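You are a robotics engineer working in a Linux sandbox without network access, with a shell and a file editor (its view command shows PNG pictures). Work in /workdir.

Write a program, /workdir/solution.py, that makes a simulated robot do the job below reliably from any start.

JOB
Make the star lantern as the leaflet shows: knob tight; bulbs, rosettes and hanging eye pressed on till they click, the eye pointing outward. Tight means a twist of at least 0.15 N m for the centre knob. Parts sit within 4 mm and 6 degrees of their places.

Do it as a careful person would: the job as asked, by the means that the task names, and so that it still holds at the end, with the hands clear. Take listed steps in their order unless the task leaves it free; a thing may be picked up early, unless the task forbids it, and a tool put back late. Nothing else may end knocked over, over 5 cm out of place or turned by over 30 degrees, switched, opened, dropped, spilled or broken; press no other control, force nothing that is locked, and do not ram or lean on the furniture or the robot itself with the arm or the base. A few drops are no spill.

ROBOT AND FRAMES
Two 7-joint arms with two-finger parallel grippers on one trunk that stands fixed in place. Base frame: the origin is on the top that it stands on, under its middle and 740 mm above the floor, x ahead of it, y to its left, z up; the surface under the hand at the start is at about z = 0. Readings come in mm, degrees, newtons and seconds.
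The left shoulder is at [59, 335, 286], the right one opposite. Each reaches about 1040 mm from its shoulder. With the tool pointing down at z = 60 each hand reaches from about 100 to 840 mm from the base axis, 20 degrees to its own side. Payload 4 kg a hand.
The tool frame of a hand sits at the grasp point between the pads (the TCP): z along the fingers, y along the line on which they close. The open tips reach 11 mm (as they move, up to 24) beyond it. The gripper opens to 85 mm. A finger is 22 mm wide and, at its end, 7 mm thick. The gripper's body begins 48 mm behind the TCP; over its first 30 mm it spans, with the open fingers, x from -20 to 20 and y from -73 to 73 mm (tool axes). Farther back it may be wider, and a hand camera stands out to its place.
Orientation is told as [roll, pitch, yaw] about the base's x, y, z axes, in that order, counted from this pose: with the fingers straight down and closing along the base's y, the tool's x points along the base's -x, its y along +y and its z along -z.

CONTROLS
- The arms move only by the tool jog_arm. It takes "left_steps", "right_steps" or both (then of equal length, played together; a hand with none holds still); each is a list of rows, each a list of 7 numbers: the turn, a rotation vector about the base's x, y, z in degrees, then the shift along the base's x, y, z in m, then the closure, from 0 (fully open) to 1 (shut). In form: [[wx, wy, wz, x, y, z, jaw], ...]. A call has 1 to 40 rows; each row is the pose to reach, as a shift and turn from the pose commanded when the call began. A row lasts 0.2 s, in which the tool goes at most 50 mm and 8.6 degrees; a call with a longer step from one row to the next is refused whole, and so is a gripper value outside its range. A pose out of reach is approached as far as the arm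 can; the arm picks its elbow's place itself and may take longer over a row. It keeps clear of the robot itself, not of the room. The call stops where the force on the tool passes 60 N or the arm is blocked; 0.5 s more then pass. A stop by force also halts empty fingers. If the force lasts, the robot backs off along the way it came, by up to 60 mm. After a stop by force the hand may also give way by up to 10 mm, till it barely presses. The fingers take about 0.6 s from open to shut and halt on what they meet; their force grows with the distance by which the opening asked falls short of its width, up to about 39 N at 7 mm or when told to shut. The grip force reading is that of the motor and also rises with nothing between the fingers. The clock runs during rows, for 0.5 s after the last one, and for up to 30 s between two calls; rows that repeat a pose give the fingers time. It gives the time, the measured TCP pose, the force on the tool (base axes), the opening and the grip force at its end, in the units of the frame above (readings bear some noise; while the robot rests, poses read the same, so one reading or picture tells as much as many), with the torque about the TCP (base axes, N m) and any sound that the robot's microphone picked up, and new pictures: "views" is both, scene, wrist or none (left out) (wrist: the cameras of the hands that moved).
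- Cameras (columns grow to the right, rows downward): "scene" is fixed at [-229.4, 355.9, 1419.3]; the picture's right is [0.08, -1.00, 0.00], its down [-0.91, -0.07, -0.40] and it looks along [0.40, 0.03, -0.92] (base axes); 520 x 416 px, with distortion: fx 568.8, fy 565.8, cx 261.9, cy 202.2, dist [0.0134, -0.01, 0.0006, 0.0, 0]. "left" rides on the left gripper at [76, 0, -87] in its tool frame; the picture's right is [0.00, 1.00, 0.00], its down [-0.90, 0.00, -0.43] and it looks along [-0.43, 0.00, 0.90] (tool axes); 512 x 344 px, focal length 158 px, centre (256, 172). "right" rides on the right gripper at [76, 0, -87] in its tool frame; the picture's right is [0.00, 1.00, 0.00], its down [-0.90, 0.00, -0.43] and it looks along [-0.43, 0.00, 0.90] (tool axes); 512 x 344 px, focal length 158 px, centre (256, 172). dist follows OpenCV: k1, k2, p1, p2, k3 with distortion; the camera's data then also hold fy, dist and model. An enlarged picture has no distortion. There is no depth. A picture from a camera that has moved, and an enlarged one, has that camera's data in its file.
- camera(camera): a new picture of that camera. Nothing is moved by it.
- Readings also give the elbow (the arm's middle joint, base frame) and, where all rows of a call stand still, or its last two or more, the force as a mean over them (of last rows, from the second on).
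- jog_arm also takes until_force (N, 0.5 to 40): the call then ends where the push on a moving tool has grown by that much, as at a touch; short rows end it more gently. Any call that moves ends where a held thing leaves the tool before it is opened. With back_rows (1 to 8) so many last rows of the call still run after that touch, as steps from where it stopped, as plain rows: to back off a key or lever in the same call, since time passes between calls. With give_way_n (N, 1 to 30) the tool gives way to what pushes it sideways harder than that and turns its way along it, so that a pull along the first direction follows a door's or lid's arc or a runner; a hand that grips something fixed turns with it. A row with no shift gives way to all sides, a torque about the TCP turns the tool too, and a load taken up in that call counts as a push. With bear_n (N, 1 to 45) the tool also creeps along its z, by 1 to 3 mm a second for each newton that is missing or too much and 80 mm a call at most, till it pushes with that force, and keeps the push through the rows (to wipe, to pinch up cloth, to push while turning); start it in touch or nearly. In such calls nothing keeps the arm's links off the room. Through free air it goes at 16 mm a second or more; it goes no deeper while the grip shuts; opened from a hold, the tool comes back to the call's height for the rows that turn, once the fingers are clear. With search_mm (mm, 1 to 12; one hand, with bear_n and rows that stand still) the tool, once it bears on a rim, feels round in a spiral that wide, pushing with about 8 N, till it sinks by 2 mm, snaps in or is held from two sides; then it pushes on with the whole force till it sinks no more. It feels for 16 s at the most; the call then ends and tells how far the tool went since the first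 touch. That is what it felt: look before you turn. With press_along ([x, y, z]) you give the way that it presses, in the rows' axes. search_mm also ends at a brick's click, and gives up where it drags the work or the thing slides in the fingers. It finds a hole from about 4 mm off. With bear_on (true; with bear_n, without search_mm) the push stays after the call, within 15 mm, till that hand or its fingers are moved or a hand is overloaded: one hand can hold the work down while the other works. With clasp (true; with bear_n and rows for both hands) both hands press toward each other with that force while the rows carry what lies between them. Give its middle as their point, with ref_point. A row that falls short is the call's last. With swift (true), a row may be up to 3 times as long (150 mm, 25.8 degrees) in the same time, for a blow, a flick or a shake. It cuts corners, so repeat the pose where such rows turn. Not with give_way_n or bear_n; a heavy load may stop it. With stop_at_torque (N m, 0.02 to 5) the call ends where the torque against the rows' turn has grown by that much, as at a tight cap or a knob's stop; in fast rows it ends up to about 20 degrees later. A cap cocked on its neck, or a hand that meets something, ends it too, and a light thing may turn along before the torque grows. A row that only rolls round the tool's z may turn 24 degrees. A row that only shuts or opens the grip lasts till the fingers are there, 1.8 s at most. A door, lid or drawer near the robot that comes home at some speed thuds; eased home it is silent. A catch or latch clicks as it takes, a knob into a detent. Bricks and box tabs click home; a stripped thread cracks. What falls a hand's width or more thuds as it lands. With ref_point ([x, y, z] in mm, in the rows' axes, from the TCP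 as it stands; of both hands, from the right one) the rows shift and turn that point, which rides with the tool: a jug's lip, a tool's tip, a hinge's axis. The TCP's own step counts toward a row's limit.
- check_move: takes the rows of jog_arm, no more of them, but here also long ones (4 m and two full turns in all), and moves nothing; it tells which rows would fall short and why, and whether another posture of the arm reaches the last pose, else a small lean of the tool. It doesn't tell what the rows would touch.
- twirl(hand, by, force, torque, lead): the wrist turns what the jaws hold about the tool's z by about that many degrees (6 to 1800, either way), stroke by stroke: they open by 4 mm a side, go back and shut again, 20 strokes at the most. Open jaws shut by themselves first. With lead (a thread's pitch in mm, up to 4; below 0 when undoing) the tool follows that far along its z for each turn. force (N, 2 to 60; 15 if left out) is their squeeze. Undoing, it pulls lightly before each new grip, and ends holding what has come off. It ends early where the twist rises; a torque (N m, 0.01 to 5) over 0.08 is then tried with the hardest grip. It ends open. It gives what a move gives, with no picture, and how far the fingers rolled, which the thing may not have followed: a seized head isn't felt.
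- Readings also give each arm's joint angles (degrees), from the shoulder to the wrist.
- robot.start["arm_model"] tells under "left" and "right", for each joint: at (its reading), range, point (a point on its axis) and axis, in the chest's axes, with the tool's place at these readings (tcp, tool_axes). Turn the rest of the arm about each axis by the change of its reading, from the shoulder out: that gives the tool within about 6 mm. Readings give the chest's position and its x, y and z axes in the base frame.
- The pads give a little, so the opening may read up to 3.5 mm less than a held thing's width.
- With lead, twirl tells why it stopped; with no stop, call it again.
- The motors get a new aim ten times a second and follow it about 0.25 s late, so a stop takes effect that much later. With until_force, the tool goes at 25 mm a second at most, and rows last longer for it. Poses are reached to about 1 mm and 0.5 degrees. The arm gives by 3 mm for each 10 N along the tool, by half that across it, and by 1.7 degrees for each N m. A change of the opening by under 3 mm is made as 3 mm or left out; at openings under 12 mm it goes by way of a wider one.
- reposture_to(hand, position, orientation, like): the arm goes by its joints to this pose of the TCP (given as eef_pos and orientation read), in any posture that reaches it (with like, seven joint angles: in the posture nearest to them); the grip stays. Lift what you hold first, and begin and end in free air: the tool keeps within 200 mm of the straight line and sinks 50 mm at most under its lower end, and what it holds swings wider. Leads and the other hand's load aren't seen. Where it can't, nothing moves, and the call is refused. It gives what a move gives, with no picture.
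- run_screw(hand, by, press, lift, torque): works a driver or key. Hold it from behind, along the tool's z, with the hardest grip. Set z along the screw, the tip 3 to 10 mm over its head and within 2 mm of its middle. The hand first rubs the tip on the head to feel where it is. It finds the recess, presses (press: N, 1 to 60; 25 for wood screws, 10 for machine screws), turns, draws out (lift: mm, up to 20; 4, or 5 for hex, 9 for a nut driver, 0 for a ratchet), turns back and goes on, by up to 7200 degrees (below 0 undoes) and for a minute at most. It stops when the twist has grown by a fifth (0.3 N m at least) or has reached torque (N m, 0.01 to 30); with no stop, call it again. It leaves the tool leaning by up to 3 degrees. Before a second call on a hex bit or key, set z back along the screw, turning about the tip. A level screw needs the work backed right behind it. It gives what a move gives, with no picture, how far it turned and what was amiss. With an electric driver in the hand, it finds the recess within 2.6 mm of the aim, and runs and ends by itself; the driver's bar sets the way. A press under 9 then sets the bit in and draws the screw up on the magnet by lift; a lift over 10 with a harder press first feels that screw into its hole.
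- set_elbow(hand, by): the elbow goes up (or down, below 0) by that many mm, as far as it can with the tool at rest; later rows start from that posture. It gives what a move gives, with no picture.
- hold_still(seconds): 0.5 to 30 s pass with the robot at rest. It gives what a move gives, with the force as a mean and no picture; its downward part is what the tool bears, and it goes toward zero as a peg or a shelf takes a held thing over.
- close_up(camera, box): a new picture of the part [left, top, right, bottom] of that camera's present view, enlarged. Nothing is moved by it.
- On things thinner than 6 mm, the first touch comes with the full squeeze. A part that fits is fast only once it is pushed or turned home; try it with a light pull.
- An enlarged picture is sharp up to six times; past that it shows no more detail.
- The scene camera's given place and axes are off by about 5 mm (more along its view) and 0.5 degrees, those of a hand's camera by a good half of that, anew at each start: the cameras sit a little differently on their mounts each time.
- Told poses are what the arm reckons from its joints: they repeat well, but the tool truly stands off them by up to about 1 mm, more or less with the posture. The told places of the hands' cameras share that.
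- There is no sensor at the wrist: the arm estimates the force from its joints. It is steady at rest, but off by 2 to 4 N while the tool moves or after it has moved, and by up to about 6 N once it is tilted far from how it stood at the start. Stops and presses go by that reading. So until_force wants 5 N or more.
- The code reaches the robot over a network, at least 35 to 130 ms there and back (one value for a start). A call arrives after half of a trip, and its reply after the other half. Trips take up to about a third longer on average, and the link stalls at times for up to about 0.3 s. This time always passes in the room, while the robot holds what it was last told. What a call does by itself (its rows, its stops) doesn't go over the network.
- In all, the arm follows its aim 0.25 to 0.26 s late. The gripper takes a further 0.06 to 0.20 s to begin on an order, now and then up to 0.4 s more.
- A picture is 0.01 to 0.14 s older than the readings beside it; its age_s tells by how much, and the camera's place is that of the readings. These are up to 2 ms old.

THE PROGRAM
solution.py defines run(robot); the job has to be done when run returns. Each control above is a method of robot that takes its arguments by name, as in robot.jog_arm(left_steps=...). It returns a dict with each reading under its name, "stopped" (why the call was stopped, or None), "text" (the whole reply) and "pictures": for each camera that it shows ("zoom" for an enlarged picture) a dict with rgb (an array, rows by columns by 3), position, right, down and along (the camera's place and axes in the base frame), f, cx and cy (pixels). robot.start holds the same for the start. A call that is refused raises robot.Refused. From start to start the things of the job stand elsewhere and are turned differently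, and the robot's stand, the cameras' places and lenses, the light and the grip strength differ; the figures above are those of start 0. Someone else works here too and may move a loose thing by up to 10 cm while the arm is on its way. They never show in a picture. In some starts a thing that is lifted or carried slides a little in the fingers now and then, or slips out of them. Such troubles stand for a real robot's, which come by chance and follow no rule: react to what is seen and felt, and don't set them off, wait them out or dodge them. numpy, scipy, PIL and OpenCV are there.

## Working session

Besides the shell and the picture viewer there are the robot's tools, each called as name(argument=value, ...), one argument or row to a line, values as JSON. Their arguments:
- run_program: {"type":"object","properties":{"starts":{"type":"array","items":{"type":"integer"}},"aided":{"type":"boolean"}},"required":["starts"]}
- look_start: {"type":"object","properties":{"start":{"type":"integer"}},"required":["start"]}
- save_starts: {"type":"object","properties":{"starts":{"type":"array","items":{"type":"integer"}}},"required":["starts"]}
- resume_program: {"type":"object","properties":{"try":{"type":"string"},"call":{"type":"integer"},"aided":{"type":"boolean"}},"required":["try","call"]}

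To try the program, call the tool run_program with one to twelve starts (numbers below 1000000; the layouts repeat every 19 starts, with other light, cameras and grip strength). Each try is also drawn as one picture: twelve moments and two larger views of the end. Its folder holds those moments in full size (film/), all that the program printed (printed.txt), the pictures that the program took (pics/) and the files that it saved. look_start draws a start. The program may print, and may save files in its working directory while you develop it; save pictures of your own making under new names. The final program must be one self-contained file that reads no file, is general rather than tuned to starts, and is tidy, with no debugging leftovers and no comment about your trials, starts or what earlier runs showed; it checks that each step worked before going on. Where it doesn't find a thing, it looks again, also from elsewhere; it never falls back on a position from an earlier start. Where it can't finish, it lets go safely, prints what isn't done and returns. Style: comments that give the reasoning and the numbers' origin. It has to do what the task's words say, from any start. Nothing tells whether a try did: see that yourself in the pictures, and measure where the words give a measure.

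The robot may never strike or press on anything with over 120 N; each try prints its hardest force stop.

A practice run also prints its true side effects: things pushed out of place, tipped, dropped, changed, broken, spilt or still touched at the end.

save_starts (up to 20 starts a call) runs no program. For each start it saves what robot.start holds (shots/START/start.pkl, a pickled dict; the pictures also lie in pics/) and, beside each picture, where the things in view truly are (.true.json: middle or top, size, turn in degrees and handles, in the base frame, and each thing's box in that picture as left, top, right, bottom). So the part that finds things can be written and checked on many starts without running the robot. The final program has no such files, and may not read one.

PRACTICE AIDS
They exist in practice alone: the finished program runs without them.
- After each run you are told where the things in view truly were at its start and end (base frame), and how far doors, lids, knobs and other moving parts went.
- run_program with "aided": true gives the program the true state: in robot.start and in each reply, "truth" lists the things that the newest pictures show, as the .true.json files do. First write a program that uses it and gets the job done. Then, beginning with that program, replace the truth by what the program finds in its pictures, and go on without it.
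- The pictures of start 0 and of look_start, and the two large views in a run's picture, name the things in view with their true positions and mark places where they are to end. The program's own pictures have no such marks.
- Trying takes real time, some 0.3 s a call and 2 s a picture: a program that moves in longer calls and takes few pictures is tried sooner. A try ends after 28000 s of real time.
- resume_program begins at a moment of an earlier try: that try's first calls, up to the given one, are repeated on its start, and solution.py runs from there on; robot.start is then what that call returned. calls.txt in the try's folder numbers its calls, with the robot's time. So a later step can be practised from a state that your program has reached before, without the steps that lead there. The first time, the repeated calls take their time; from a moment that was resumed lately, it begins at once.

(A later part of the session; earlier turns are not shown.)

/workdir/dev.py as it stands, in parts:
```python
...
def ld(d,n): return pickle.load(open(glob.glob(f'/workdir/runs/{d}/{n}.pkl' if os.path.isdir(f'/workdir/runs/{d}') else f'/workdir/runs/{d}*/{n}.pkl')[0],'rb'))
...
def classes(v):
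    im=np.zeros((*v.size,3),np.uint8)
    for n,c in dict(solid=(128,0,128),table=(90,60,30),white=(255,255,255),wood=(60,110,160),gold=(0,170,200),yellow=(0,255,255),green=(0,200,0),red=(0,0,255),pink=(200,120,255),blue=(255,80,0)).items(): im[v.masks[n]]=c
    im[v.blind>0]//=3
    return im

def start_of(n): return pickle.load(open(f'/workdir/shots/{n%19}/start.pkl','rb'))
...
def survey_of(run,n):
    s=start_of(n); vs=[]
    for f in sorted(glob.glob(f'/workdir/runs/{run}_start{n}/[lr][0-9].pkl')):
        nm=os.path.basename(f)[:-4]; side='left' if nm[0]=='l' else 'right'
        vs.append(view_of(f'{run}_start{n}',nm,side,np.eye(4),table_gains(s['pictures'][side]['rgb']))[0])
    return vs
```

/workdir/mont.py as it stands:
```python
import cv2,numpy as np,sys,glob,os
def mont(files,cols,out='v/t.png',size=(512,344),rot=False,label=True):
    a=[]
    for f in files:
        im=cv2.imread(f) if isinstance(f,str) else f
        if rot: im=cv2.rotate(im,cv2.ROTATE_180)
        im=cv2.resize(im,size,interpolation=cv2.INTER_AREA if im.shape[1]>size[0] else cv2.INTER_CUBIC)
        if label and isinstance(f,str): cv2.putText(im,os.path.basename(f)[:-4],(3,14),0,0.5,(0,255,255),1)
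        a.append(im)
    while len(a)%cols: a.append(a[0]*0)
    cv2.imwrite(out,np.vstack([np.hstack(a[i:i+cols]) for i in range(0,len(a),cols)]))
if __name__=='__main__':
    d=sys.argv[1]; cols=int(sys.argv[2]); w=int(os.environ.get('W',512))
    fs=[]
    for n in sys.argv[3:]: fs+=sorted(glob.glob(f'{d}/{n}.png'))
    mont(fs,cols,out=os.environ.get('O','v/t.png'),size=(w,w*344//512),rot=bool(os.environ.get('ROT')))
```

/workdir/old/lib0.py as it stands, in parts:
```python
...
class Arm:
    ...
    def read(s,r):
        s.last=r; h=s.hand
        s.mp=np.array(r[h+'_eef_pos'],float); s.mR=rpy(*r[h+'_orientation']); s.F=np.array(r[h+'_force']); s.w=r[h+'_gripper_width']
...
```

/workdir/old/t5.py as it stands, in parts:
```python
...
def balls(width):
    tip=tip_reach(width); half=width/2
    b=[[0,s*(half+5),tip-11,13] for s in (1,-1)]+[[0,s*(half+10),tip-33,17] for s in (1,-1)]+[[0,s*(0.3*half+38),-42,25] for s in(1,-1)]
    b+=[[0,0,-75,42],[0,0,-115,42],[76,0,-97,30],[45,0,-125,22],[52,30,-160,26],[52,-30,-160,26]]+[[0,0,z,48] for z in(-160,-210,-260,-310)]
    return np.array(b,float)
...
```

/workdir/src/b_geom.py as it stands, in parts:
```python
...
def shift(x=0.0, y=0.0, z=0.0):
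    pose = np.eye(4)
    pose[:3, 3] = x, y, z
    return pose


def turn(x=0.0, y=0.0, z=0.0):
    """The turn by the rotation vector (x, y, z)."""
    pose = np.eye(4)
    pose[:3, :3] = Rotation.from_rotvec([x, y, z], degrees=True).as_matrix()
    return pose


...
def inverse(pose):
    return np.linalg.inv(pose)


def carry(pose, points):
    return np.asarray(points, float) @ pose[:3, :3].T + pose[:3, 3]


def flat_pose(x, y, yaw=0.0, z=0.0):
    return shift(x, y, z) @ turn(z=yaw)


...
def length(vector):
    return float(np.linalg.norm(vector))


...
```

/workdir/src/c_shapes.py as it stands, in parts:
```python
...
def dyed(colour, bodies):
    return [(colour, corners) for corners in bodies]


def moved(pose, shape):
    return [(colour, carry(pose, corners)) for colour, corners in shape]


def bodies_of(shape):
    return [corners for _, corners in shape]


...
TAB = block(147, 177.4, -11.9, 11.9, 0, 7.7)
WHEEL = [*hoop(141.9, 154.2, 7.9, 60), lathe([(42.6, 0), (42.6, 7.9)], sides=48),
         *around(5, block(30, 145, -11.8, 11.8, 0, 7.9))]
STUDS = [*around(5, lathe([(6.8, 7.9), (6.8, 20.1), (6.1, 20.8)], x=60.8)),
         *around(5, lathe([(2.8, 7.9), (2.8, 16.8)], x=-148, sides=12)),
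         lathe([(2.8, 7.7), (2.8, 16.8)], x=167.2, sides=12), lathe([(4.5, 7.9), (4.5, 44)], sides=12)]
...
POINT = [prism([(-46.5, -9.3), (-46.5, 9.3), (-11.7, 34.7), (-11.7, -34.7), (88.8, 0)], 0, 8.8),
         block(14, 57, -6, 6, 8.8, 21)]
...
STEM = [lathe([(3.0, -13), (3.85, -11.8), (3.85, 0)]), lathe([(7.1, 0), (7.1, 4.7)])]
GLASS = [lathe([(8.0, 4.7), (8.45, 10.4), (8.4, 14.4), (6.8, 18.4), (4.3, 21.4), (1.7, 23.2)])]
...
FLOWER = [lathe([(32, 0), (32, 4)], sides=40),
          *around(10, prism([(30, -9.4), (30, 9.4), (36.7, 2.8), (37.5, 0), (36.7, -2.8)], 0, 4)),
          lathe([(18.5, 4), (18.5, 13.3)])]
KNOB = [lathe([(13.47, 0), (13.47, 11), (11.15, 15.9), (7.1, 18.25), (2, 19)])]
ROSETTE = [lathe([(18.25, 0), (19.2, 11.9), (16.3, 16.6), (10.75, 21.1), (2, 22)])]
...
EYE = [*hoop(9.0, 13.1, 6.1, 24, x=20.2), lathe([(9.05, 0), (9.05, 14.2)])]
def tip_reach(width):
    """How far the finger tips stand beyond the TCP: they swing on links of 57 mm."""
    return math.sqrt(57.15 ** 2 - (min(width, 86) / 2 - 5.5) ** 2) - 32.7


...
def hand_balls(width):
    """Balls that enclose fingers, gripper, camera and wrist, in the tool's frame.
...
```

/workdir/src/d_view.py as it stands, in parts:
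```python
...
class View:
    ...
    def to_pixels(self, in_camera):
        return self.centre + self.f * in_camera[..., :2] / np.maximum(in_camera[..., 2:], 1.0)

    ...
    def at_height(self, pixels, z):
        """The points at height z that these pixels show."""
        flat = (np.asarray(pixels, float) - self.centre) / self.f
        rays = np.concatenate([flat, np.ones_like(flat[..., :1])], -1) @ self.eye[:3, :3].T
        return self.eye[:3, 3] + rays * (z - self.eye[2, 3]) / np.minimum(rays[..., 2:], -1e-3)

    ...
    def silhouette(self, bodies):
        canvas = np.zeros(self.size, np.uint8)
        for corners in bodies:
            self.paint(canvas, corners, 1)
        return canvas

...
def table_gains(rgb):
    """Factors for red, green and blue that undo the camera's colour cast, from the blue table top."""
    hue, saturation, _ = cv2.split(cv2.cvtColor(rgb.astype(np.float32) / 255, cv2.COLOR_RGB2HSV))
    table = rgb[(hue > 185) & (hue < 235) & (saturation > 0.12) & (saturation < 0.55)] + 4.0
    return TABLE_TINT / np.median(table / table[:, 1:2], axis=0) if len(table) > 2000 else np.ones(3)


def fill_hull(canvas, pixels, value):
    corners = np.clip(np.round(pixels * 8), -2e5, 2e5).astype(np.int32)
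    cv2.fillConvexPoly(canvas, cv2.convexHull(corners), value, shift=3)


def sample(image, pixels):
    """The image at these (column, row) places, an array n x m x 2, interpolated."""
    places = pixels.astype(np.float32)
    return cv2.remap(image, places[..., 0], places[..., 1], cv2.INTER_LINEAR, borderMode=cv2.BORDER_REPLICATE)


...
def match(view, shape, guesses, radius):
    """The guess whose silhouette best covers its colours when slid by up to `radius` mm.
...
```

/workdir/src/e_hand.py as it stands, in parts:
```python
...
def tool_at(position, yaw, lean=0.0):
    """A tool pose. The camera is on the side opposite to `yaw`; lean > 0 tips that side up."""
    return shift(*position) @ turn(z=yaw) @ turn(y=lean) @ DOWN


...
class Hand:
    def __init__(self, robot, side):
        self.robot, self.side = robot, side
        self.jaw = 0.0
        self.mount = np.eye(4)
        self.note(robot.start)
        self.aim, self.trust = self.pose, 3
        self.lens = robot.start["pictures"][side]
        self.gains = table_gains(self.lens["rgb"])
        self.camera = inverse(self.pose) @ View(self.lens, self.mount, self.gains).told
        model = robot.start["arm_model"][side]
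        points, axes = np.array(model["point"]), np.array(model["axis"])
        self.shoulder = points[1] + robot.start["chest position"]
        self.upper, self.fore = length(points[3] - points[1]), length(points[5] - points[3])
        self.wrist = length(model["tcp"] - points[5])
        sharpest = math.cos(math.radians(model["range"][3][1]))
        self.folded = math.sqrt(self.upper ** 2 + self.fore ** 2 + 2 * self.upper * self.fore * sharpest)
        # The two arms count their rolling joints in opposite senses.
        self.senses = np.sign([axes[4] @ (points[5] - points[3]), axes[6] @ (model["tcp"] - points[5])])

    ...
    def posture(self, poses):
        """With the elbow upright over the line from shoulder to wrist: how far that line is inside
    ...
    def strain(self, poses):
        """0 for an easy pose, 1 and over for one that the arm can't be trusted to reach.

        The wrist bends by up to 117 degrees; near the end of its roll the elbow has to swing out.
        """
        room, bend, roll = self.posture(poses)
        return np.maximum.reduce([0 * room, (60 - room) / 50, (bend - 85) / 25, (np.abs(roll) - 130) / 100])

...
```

View /workdir/v/t.png

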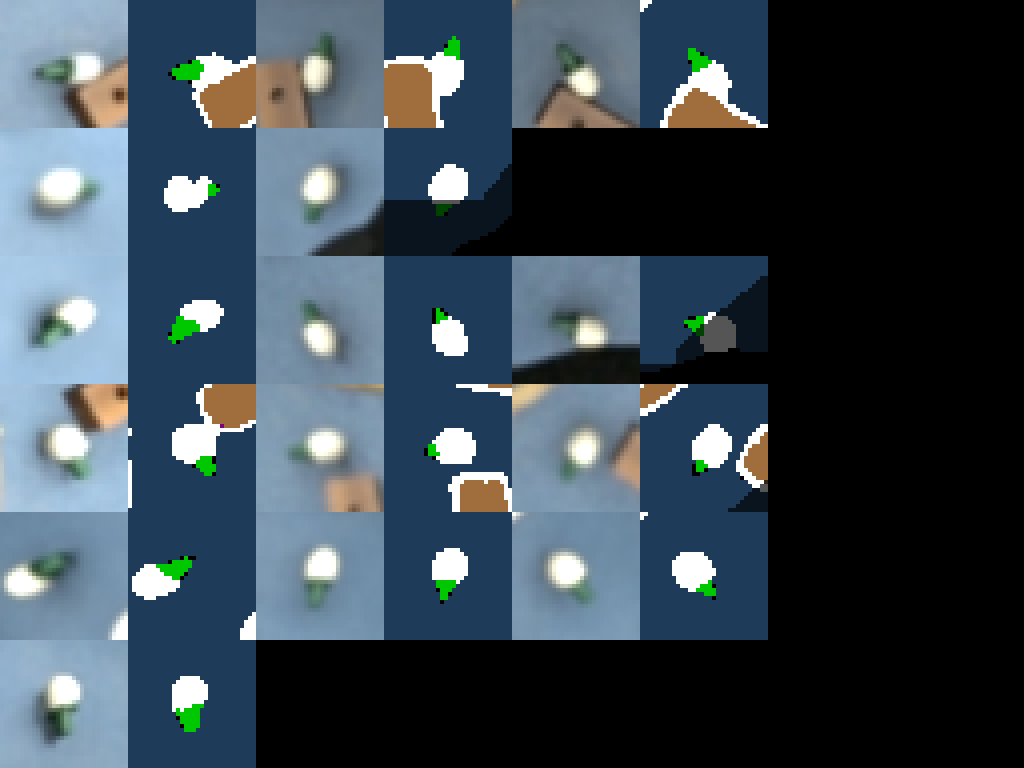

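```bash
cd /workdir
cat > src/f_table.py <<'EOF'
# ---------------------------------------------------------------------------------------------
# The map of the table
# ---------------------------------------------------------------------------------------------

class Table:
    """How high things stand on the table, on a grid whose first index runs along x."""

    CELL = 2.0
    CORNER = np.array([-100.0, -1000.0])
    # Heights are rounded up to these: fine where the lantern's layers lie, coarse above.
    LEVELS = np.array([8, 17, 21, 24, 30, 50, 75, 100, 125, 150, 180, 210, 240, 270, 900.0])
    # No loose part is higher than PART, and other small things stay under LOW. The highest things
    # on the table are the leaflets, tent cards whose fronts rise by SLOPE.
    PART, LOW, TALL, WALL, SLOPE = 24, 50, 270, 900, 1.82

    def __init__(self):
        cells = np.moveaxis(np.indices((550, 1050)), 0, -1)
        self.points = np.dstack([self.CORNER + cells * self.CELL, np.zeros(cells.shape[:2])])
        self.bare = np.zeros(cells.shape[:2], bool)
        self.foreign = np.zeros_like(self.bare)
        self.tall = np.zeros(self.bare.shape)
        self.distances = None

    def cell(self, points):
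        cells = np.round((np.asarray(points)[..., :2] - self.CORNER) / self.CELL).astype(int)
        return tuple(np.moveaxis(np.clip(cells, 0, np.array(self.bare.shape) - 1), -1, 0))

    def disc(self, point, radius):
        return np.hypot(self.points[..., 0] - point[0], self.points[..., 1] - point[1]) < radius

    def distance_to(self, cells):
        return cv2.distanceTransform((~cells).astype(np.uint8), cv2.DIST_L2, 5) * self.CELL

    def flatten(self, view, steepest):
        """Each cell's pixel, and whether it is in sight within that angle from straight down."""
        in_camera = carry(inverse(view.eye), self.points)
        pixels = view.to_pixels(in_camera)
        blind = cv2.dilate(view.blind, np.ones((13, 13), np.uint8))
        return pixels, (self.disc(view.eye[:3, 3], view.eye[2, 3] * math.tan(math.radians(steepest)))
                        & (in_camera[..., 2] > 20) & (sample(blind, pixels) == 0)
                        & (pixels > 0).all(-1) & (pixels < np.array(view.size[::-1]) - 1).all(-1))

    def draw(self, views, frame, parts, posts):
        """Makes the map from views of all sides: a cell is bare if any of them shows the table there."""
        bare = self.disc(frame[:3, 3], 180)
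        for view in views:
            pixels, seen = self.flatten(view, 62)
            bare |= seen & (sample(view.masks["table"].astype(np.uint8), pixels) > 0)
        patches, _ = ndimage.label(ndimage.binary_opening(ndimage.binary_closing(bare)))
        self.bare = patches == patches[self.cell(frame[:3, 3])]
        rows, columns = (np.flatnonzero(self.bare.sum(axis) > 50) for axis in (1, 0))
        top = np.zeros_like(bare)
        top[rows[0] + 3:rows[-1] - 3, columns[0] + 3:columns[-1] - 3] = True
        self.foreign = ~self.bare
        for point, size in parts:
            self.foreign &= ~self.disc(point, size / 2 + 12)
        # What a disc of 45 mm fits into is no small thing, and may be tall and overhang by 20 mm.
        inside = self.distance_to(self.distance_to(~(top & self.foreign)) > 45)
        self.tall = np.where((inside < 65) | (self.distance_to(top) > 70), self.TALL, 0.0)
        self.slope_leaflet(inside < 45, frame)
        self.tall[rows[-1]:] = self.WALL
        for point in posts:
            self.tall[self.disc(point, 60)] = self.WALL

    def slope_leaflet(self, large, frame):
        """The large thing behind the frame is the leaflet; the hands need the room over its foot."""
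        x, y = self.points[:, 0, 0], self.points[0, :, 1]
        fronts = x[(large & (x[:, None] > frame[0, 3])).argmax(0)]
        level = np.abs(fronts - np.median(fronts[np.abs(y - frame[1, 3]) < 100])) < 20
        level &= (np.abs(y - frame[1, 3]) < 300) & (fronts > frame[0, 3])
        if level.sum() * self.CELL > 250:
            behind = x[:, None] - np.polyval(np.polyfit(y[level], fronts[level], 1), y)
            leaflet = ndimage.binary_dilation(level, iterations=35) & (behind > -30)
            self.tall[leaflet] = np.minimum(self.tall, self.SLOPE * np.maximum(behind + 3, 0))[leaflet]

    def renew(self, view, frame, ignored):
        """A view from close above replaces what was known; the bodies in `ignored` count as table."""
        pixels, seen = self.flatten(view, 40)
        margin = 2 * round(4 * view.f / view.eye[2, 3]) + 1
        skipped = cv2.dilate(view.silhouette(ignored), np.ones((margin, margin), np.uint8))
        self.bare[seen] = sample((~view.masks["solid"]).astype(np.uint8) | skipped, pixels)[seen] > 0
        self.bare |= self.disc(frame[:3, 3], 150)

    def stack(self, bodies):
        """Works out the room round all that is on the map, and round these bodies."""
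        heights = np.maximum(self.tall, ~self.bare * np.where(self.foreign, self.LOW, self.PART))
        for corners in bodies:
            footprint = np.zeros(self.bare.shape, np.uint8)
            fill_hull(footprint, ((corners[:, :2] - self.CORNER) / self.CELL)[:, ::-1], 1)
            heights[footprint > 0] = np.maximum(heights[footprint > 0], corners[:, 2].max() - 0.3)
        self.distances = np.array([self.distance_to(heights > below) for below in (0, *self.LEVELS[:-1])])

    def intrusion(self, poses, balls):
        """0 if all balls have the gap they wish for, 1 if one touches something, more if it is inside."""
        centres = balls[:, :3] @ np.swapaxes(poses[..., :3, :3], -1, -2) + poses[..., None, :3, 3]
        beside = np.moveaxis(self.distances[(slice(None), *self.cell(centres))], 0, -1)
        gaps = np.hypot(beside, np.maximum(centres[..., 2:] - self.LEVELS, 0)).min(-1)
        # Only the finger tips are meant to come close to the table top.
        gaps = np.minimum(gaps, np.where(balls[:, 4] > 4, centres[..., 2], np.inf)) - balls[:, 3]
        return np.maximum(1 - gaps / balls[:, 4], 0).max(-1)

    def free_spots(self, radius):
        """Places 40 mm apart with bare table within that radius."""
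        return self.points[::20, ::20][self.distances[0, ::20, ::20] > radius]


EOF
cat > src/g_parts.py <<'EOF'
# ---------------------------------------------------------------------------------------------
# The parts, and finding them in a picture
# ---------------------------------------------------------------------------------------------

@dataclass(eq=False)
class Kind:
    name: str
    shape: list        # in its colours
    lying: np.ndarray  # its pose on the table, from a level pose under its middle
    size: float        # across, on the table
    turns: int         # in how many ways it is the same, turned about its own z
    pinch: tuple       # the point that the pads close on, from that level pose
    depth: float       # how far the pads may reach below that point
    width: float       # the opening that the gripper then reads
    mouth: float       # how high over its seat it first meets socket, post or peg
    rest: float        # how high over its seat it rests before it is pressed or screwed home
    lean: float = 36   # how far the tool may lean while it is set in

    @property
    def upright(self):
        return self.lying[2, 2] > 0.5

    @property
    def solid(self):
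        """The shape as seen against the bare table; only a bulb's two ends need their colours."""
        return dyed("solid", bodies_of(self.shape)) if self.upright else self.shape

    def middle(self, pose):
        return carry(pose, np.mean([f(np.vstack(bodies_of(self.shape)), 0) for f in (np.min, np.max)], 0))

    def variants(self, pose):
        return np.array([pose @ turn(z=360 * k / self.turns) for k in range(self.turns)])

    def grips(self):
        """Tool poses in the part's frame. A leaning pad dips a corner, which is put `depth` below the pinch."""
        grips = []
        for lean in (0, 20, -20, 35, -35) if self.upright else (0, 20, -20, 35, -35, 55):
            sine, cosine = abs(math.sin(math.radians(lean))), math.cos(math.radians(lean))
            from_side = min(11.0, 0.7 * self.depth / max(sine, 1e-6))
            from_tip = (self.depth - from_side * sine) / cosine
            on_pad = shift(math.copysign(11 - from_side, -lean), 0, tip_reach(self.width) - from_tip)
            grips += [inverse(self.lying) @ tool_at(self.pinch, yaw, lean) @ inverse(on_pad) for yaw in (0, 180)]
        return np.array(grips)


def star_point(colour):
    return Kind(colour + " point", dyed(colour, POINT), shift(x=-21), 136, 1, (6, 0, 16), 5.5, 11.9, 12.9, 0)


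YELLOW_POINT, RED_POINT, GREEN_POINT = (star_point(colour) for colour in ("yellow", "red", "green"))
# A bulb lies on its side and has to stand: the tool leans one way to take it, the other to set it in.
BULB = Kind("bulb", dyed("green", STEM) + dyed("white", GLASS), shift(-5, 0, 8.5) @ turn(y=90),
            37, 24, (8.5, 0, 8.5), 7.0, 16.7, 13.0, 1.2, lean=56)
CENTRE_FLOWER = Kind("flower", dyed("pink", FLOWER), shift(), 75, 10, (0, 0, 9.5), 4.2, 35.9, 27.0, 0)
# The wrist can only screw the knob on with the tool in line with the post.
CENTRE_KNOB = Kind("knob", dyed("gold", KNOB), shift(), 27, 24, (0, 0, 7), 4.5, 26.2, 14.0, 6.7, lean=5)
WHITE_ROSETTE = Kind("rosette", dyed("white", ROSETTE), shift(), 39, 24, (0, 0, 8), 5.7, 35.6, 9.1, 1.1)
HANGING_EYE = Kind("eye", dyed("blue", EYE), shift(x=-12), 43, 1, (-15, 0, 8), 5.8, 18.1, 9.1, 1.1)

# The leaflet's steps: each part with its seat on the frame. The flower shows a notch to the yellow point.
STEPS = [(kind, turn(z=angle) @ shift(60.8, 0, 7.9)) for kind, angle in
         [(YELLOW_POINT, 0), (RED_POINT, 72), (RED_POINT, -72), (GREEN_POINT, 144), (GREEN_POINT, -144)]]
STEPS += [(BULB, turn(z=angle) @ shift(60.8, 0, 20.8)) for angle in (0, 72, -72, 144, -144)]
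STEPS += [(CENTRE_FLOWER, turn(z=18) @ shift(z=16.7)), (CENTRE_KNOB, shift(z=30))]
STEPS += [(WHITE_ROSETTE, turn(z=angle) @ shift(148, 0, 7.9)) for angle in (36, -36, 108, -108, 180)]
STEPS += [(HANGING_EYE, shift(167.2, 0, 7.7))]
KINDS = list(dict.fromkeys(kind for kind, _ in STEPS))


def locate(view, kind, point, radius):
    """The part's pose near that point of the table, whichever way it is turned, and the match's score."""
    headings = np.arange(0, 360 / kind.turns if kind.upright else 360, 15)
    return match(view, kind.solid, [flat_pose(*point[:2], yaw) @ kind.lying for yaw in headings], radius)


def sightings(view, kind):
    """The middles and scores of the picture's patches that have the part's size, shape and colour."""
    lying = moved(kind.lying, kind.shape)
    places = []
    # Gloss breaks up a patch of colour, and a solid patch merges with a neighbour's: try both sorts.
    for colour in dict.fromkeys(colour for colour, _ in [*dyed("solid", [None]), *lying]):
        bodies = [corners for own, corners in lying if colour in (own, "solid")]
        patches = ndimage.binary_closing(view.masks[colour] & (view.blind == 0)).astype(np.uint8)
        _, labels, stats, middles = cv2.connectedComponentsWithStats(patches)
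        for label in np.flatnonzero(stats[1:, cv2.CC_STAT_AREA] >= 8) + 1:
            point = view.at_height(middles[label], 8)
            if length(point[:2] - view.eye[:2, 3]) > 1.5 * view.eye[2, 3]:
                continue
            due = view.silhouette(corners + [*point[:2], 0] for corners in bodies).sum()
            if (0.3 * due < stats[label, cv2.CC_STAT_AREA] < 1.6 * due
                    and any(view.masks[own][labels == label].any() for own in dict(lying))
                    and all(length(point - other) > kind.size / 4 for other in places)):
                places.append(point)
    found = []
    for point in places:
        pose, score = locate(view, kind, point, kind.size / 2.5)
        inside = view.silhouette(bodies_of(moved(pose, kind.shape))) > 0
        # Holes, gilt and gloss take up to half of a part's face.
        if score > 0.45 and view.masks[kind.shape[-1][0]][inside].sum() > 0.35 * inside.sum():
            found.append((kind.middle(pose), score))
    return found


EOF
cat > src/h_plan.py <<'EOF'
# ---------------------------------------------------------------------------------------------
# Choosing hand, grip and way
# ---------------------------------------------------------------------------------------------

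# The fingers come down this much wider than a part, and let go of it by as much.
SPREAD = 12.0
# Setting a part down and taking it anew costs as much as a pose halfway to the arm's limits.
RELAY_COST = 1.4


@dataclass
class Plan:
    cost: float
    hand: Hand
    start: np.ndarray  # the part on the table; of a round part, the turn that suits the hand
    grip: np.ndarray   # the tool in the part's frame
    goal: np.ndarray   # the part on its seat, or on the spot from which it is taken anew
    direct: bool


def lean_of(poses):
    return np.degrees(np.arccos(np.clip(-poses[..., 2, 2], -1, 1)))


def effort(table, hand, poses, balls):
    """The cost of tool poses: 0 if easy and clear, 4 at the limit of the arm or of the room."""
    cost = sum(bad + 3 * bad ** 2 for bad in (hand.strain(poses), table.intrusion(poses, balls)))
    for pose in hand.shunned:
        near = np.linalg.norm(poses[..., :3, 3] - pose[:3, 3], axis=-1) < 80
        cost = cost + 20 * (near & ((poses[..., :3, :3] * pose[:3, :3]).sum((-1, -2)) > 2.9))
    return cost


def grip_costs(table, hand, kind, poses, grips):
    """The cost of each grip (last index) with the part at each of the poses."""
    tools = poses[..., None, :, :] @ grips
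    return effort(table, hand, tools, hand_balls(kind.width + SPREAD)) + (lean_of(tools) / 100) ** 2


def spots_for(table, kind, near):
    """Poses in which the part could be laid on the table; the index runs over spots, then headings."""
    spots = table.free_spots(kind.size / 2 + 30)
    # Well out from the robot's posts, and well short of the leaflets.
    spots = spots[(spots[:, 0] > 180) & (spots[:, 0] < 600)]
    spots = spots[np.argsort(np.linalg.norm(spots[:, :2] - near[:2], axis=1))][:120:2]
    turned = np.array([turn(z=yaw) @ kind.lying for yaw in range(0, 360, 30)])
    return np.array([shift(*spot) @ turned for spot in spots]).reshape(-1, len(turned), 4, 4)


def choose_plan(table, hands, kind, pose, seat):
    """The cheapest way to bring the part from its pose to its seat, if need be by way of a free spot."""
    grips, seats = kind.grips(), kind.variants(seat)
    starts = kind.variants(pose) if kind.upright else pose[None]
    taking, setting, plans = {}, {}, []
    for hand in hands:
        taking[hand] = grip_costs(table, hand, kind, starts, grips)
        lean = lean_of(seats[:, None] @ grips)
        setting[hand] = grip_costs(table, hand, kind, seats, grips) + (lean / 110) ** 2 + 99 * (lean > kind.lean)
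        # Other things being equal, the hand that is out keeps working and turns its wrist little.
        rolls = [hand.posture(poses[:, None] @ grips)[2] for poses in (starts, seats)]
        taking[hand] += np.abs(rolls[0]) / 2000 + 0.15 * hand.parked
        setting[hand] += np.abs(rolls[1]) / 2000
        total = taking[hand].min(0) + setting[hand].min(0)
        best = total.argmin()
        plans.append(Plan(total[best], hand, starts[taking[hand][:, best].argmin()], grips[best],
                          seats[setting[hand][:, best].argmin()], True))
    spots = spots_for(table, kind, (pose[:3, 3] + seat[:3, 3]) / 2)
    if min(plan.cost for plan in plans) > RELAY_COST and len(spots):
        there = {hand: grip_costs(table, hand, kind, spots, grips) for hand in hands}
        # A round part can be taken anew in any turn.
        anew = {hand: cost.min(1, keepdims=True) if len(starts) > 1 else cost for hand, cost in there.items()}
        onward = np.min([(anew[hand] + setting[hand].min(0)).min(-1) for hand in hands], 0)
        onward = onward + np.linspace(0, 0.3, len(spots))[:, None]
        for hand in hands:
            total = taking[hand].min(0) + there[hand] + onward[..., None] + RELAY_COST
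            spot, yaw, best = np.unravel_index(total.argmin(), total.shape)
            plans.append(Plan(total.min(), hand, starts[taking[hand][:, best].argmin()], grips[best],
                              spots[spot, yaw], False))
    return min(plans, key=lambda plan: plan.cost)


def viewpoints(hand, point, distance, lean):
    """Tool poses, one every 30 degrees round, with the point in the middle of the camera's picture."""
    tools = [tool_at((0, 0, 0), yaw, lean) for yaw in range(0, 360, 30)]
    return np.array([shift(*point - carry(tool @ hand.camera, [0, 0, distance])) @ tool for tool in tools])


EOF
python3 - <<'EOF'
s=open('/workdir/src/e_hand.py').read()
s=s.replace('''        self.mount = np.eye(4)
''','''        self.mount = np.eye(4)
        self.parked = False
        self.shunned = []
''')
open('/workdir/src/e_hand.py','w').write(s)
EOF
cat > t1.py <<'EOF'
from dev import *
RUNS=[('014',k) for k in (0,10,18,11,12,13,14,16,17)]+[('012',k) for k in (1,2,3,4,5,6,7,8,9)]
def world(run,n):
    f=f'/tmp/w{run}_{n}.pkl'; vs=survey_of(run,n)
    if not os.path.exists(f):
        F=max((match(v,dyed('wood',WHEEL),[flat_pose(*v.eye[:2,3],y) for y in range(0,72,12)],500) for v in vs),key=lambda m:m[1])[0]
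        L={}
        for k in KINDS:
            L[k.name]=[]
            for p,sc in sorted([s for v in vs for s in sightings(v,k)],key=lambda s:-s[1]):
                if all(length(p-q)>k.size/2 for q,_ in L[k.name]): L[k.name].append((p,sc))
        pickle.dump((F,L),open(f,'wb'))
    F,L=pickle.load(open(f,'rb'))
    r=types.SimpleNamespace(start=start_of(n)); H=[Hand(r,'left'),Hand(r,'right')]
    t=Table(); t.draw(vs,F,[(p,k.size) for k in KINDS for p,_ in L[k.name]],[H[0].shoulder,H[1].shoulder,np.zeros(3)])
    return vs,F,L,H,t
def pic(t):
    h=np.zeros(t.bare.shape)
    for l,d in zip(t.LEVELS,t.distances): h[d==0]=l
    im=cv2.applyColorMap(np.clip(np.sqrt(h/300)*255,0,255).astype(np.uint8),cv2.COLORMAP_TURBO)
    return im
if __name__=='__main__':
  ims=[]
  for run,n in RUNS:
    t0=time.time(); vs,F,L,H,t=world(run,n); t1=time.time()
    t.stack([carry(F,b) for b in WHEEL+STUDS+[TAB]]); im=pic(t)
    for k in KINDS:
        for p,sc in L[k.name]: cv2.putText(im,k.name[0],tuple(int(v) for v in t.cell(p)[::-1]),0,.5,(255,255,255),1)
    ims.append(im[::-1,::-1][50:,:])
    print(n,[' '.join(f'{s:.2f}'[1:] for _,s in L[k.name]) for k in KINDS],round(t1-t0,1),round(time.time()-t1,2))
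  mont([np.ascontiguousarray(i) for i in ims[:6]],2,size=(1050,500))
EOF
python3 t1.py
```

```text
0 ['.98', '.99 .96', '.96 .89', '.67 .67 .66 .64 .63', '.86', '.97 .58 .52 .51 .50 .50', '.97 .96 .91 .90 .86 .59 .52', '.85'] 20.3 0.09
10 ['.99', '.98 .87', '.87 .85', '.67 .66 .63 .62 .62 .60', '.91', '.97 .96 .56 .49', '.97 .96 .95 .92 .87', ''] 16.9 0.08
18 ['.88', '.98 .88', '.94 .93', '.66 .64 .62 .58 .48', '.95', '.96 .61 .55 .54 .51 .50 .50 .49 .49 .49', '.95 .95 .94 .90 .85 .77 .58 .52 .49', '.83'] 21.6 0.09
11 ['.99', '.99 .94', '.96 .90', '.65 .63 .62 .60 .57', '.96', '.84 .55 .52 .51 .51 .50 .50', '.96 .91 .90 .88 .83', '.91'] 21.3 0.09
12 ['.92', '.95 .95', '.90 .87', '.69 .69 .68 .66', '.94', '.95 .56 .53 .51 .51 .48 .48 .48', '.97 .94 .93 .93 .89', '.92'] 26.6 0.08
13 ['.98', '.96 .88', '.88 .82', '.66 .65 .62 .61 .58', '.97', '.94 .55 .52 .52 .50 .48', '.92 .91 .90 .89 .88', '.89'] 25.3 0.08
14 ['.92', '.98 .91', '.95 .92', '.65 .63 .62 .59 .53', '.97', '.87 .64 .57 .56 .53 .52 .52 .50 .50 .50 .49', '.99 .97 .96 .95 .92 .55 .51 .50 .48', ''] 24.0 0.09
16 ['.98', '.98 .89', '.97 .93', '.69 .67 .66 .65 .63', '.92', '.88 .56 .54 .52 .49 .49', '.94 .90 .90 .86 .85', '.68'] 26.9 0.08
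17 ['.92', '.99 .95', '.98 .96', '.71 .67 .66 .66 .61 .45', '.87', '.87 .87 .62 .55 .50 .50 .49 .48 .46', '.99 .97 .97 .95 .92 .71 .69', '.84'] 20.7 0.08
1 ['.99', '.88 .86', '.97 .96', '.69 .65 .61 .58 .58 .45', '.94', '.77 .52 .52 .50 .49 .48 .46', '.00 .00 .95 .89 .86 .72 .47', '.89'] 15.9 0.08
2 ['.93', '.99 .93', '.98 .88', '.67 .66 .65 .65 .63', '.92', '.83 .58 .56 .50 .50 .49 .48 .45', '.98 .97 .96 .86 .78 .72 .50', '.87'] 17.3 0.08
3 ['.67', '.97 .88', '.96 .92', '.68 .67 .63 .57 .50', '.91', '.61 .56 .50 .49 .49 .48 .48', '.00 .00 .00 .99 .92 .66', '.95'] 16.8 0.08
4 ['.92', '.98 .91', '.95 .94', '.67 .63 .62 .57 .54', '.88', '.00 .56 .55 .52 .51 .49 .49', '.99 .96 .86 .86 .83 .71', '.81'] 16.4 0.08
5 ['.95', '.99 .98', '.89 .89', '.65 .65 .63 .62 .49', '.87', '.89 .60 .57 .47', '.00 .95 .94 .87 .83 .72', '.92'] 17.8 0.07
6 ['.92', '.91 .87', '.97 .97', '.63 .61 .58 .56 .51', '.97', '.98 .56 .55 .55 .54 .51 .50 .49 .48', '.99 .96 .93 .92 .84 .74 .67', ''] 13.1 0.08
7 ['.97', '.92 .91', '.92 .87', '.65 .61 .59 .51 .47', '.94', '.00 .56 .54 .50 .50 .50', '.99 .98 .96 .86 .81 .73 .67', '.98'] 12.6 0.07
8 ['.93', '.99 .89', '.93 .83 .45', '.75 .65 .65 .62 .46', '.98', '.00 .56 .51 .50 .49 .49 .45', '.98 .96 .94 .91 .50', '.94'] 17.3 0.08
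9 ['.99', '.99 .91', '.95 .89', '.65 .64 .63 .55 .52 .49', '.97', '.96 .65 .55 .51', '.00 .96 .95 .92 .92 .73', '.99'] 16.5 0.07
```

View /workdir/v/t.png

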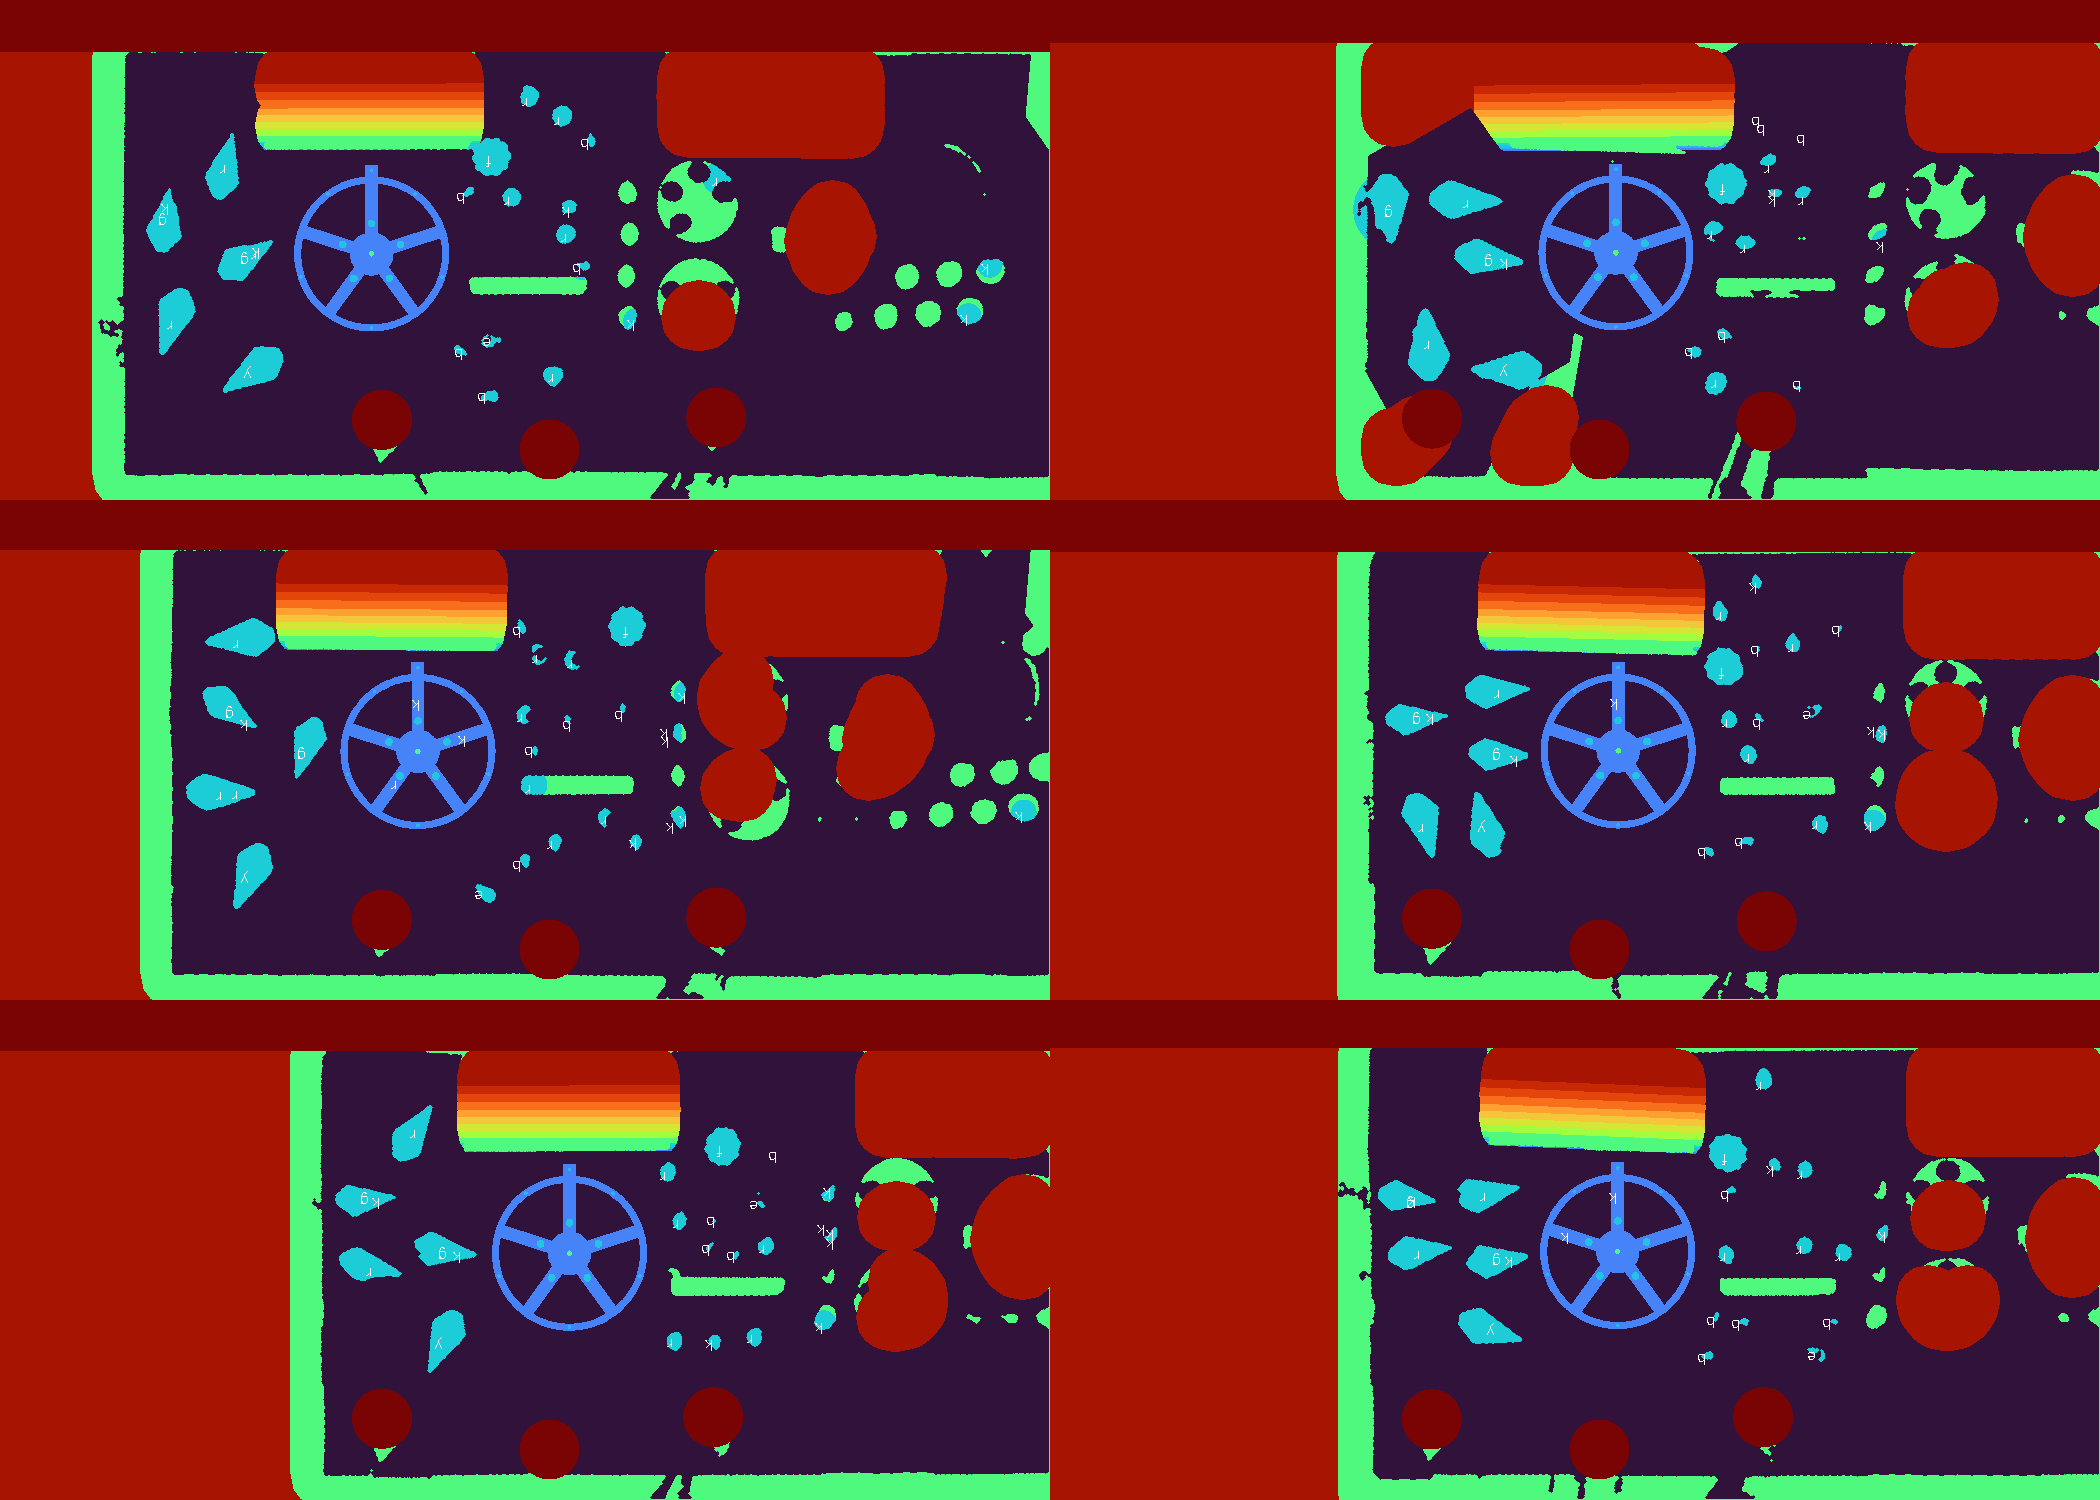

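```bash
cd /workdir && cat > t3.py <<'EOF'
from dev import *
s=start_of(10); ims=[s['pictures']['left']['rgb'][:,:,::-1].copy(), ld('014_start10','l3')['rgb'][:,:,::-1].copy(), ld('014_start10','r2')['rgb'][:,:,::-1].copy()]
for run,n in [('014',10),('014',14),('012',6)]:
    v=survey_of(run,n)[-2]; ims.append(classes(v))
mont(ims,3)
for n in (10,18,0,12):
  for side in 'lr':
    print(n,side,table_gains(start_of(n)['pictures']['left' if side=='l' else 'right']['rgb']),[table_gains(ld(f'014_start{n}',f'{side}{i}')['rgb']) for i in range(4)])
EOF
python3 t3.py
```

```text
10 l [0.9 1.  0.9] [array([0.89, 1.  , 0.91]), array([0.88, 1.  , 0.88]), array([0.89, 1.  , 0.91]), array([0.91, 1.  , 1.09])]
10 r [1.01 1.   0.99] [array([1.03, 1.  , 0.98]), array([1.02, 1.  , 0.98]), array([1.01, 1.  , 0.99]), array([1.02, 1.  , 0.98])]
18 l [0.9  1.   1.04] [array([0.91, 1.  , 1.04]), array([0.91, 1.  , 1.04]), array([0.91, 1.  , 1.05]), array([0.91, 1.  , 1.04])]
18 r [1.   1.   0.99] [array([1.01, 1.  , 0.99]), array([1.  , 1.  , 0.99]), array([1.  , 1.  , 0.99]), array([1.01, 1.  , 0.98])]
0 l [1.   1.   1.01] [array([1.01, 1.  , 1.01]), array([1.01, 1.  , 1.01]), array([1.  , 1.  , 1.02]), array([1.01, 1.  , 1.01])]
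0 r [1.02 1.   1.01] [array([1.03, 1.  , 1.01]), array([1.02, 1.  , 1.01]), array([1.01, 1.  , 1.01]), array([1.02, 1.  , 1.01])]
12 l [0.95 1.   1.03] [array([0.96, 1.  , 1.01]), array([0.94, 1.  , 1.03]), array([0.94, 1.  , 1.04]), array([0.94, 1.  , 1.04])]
12 r [0.98 1.   1.04] [array([0.99, 1.  , 1.03]), array([0.98, 1.  , 1.04]), array([0.98, 1.  , 1.03]), array([0.99, 1.  , 1.03])]
```

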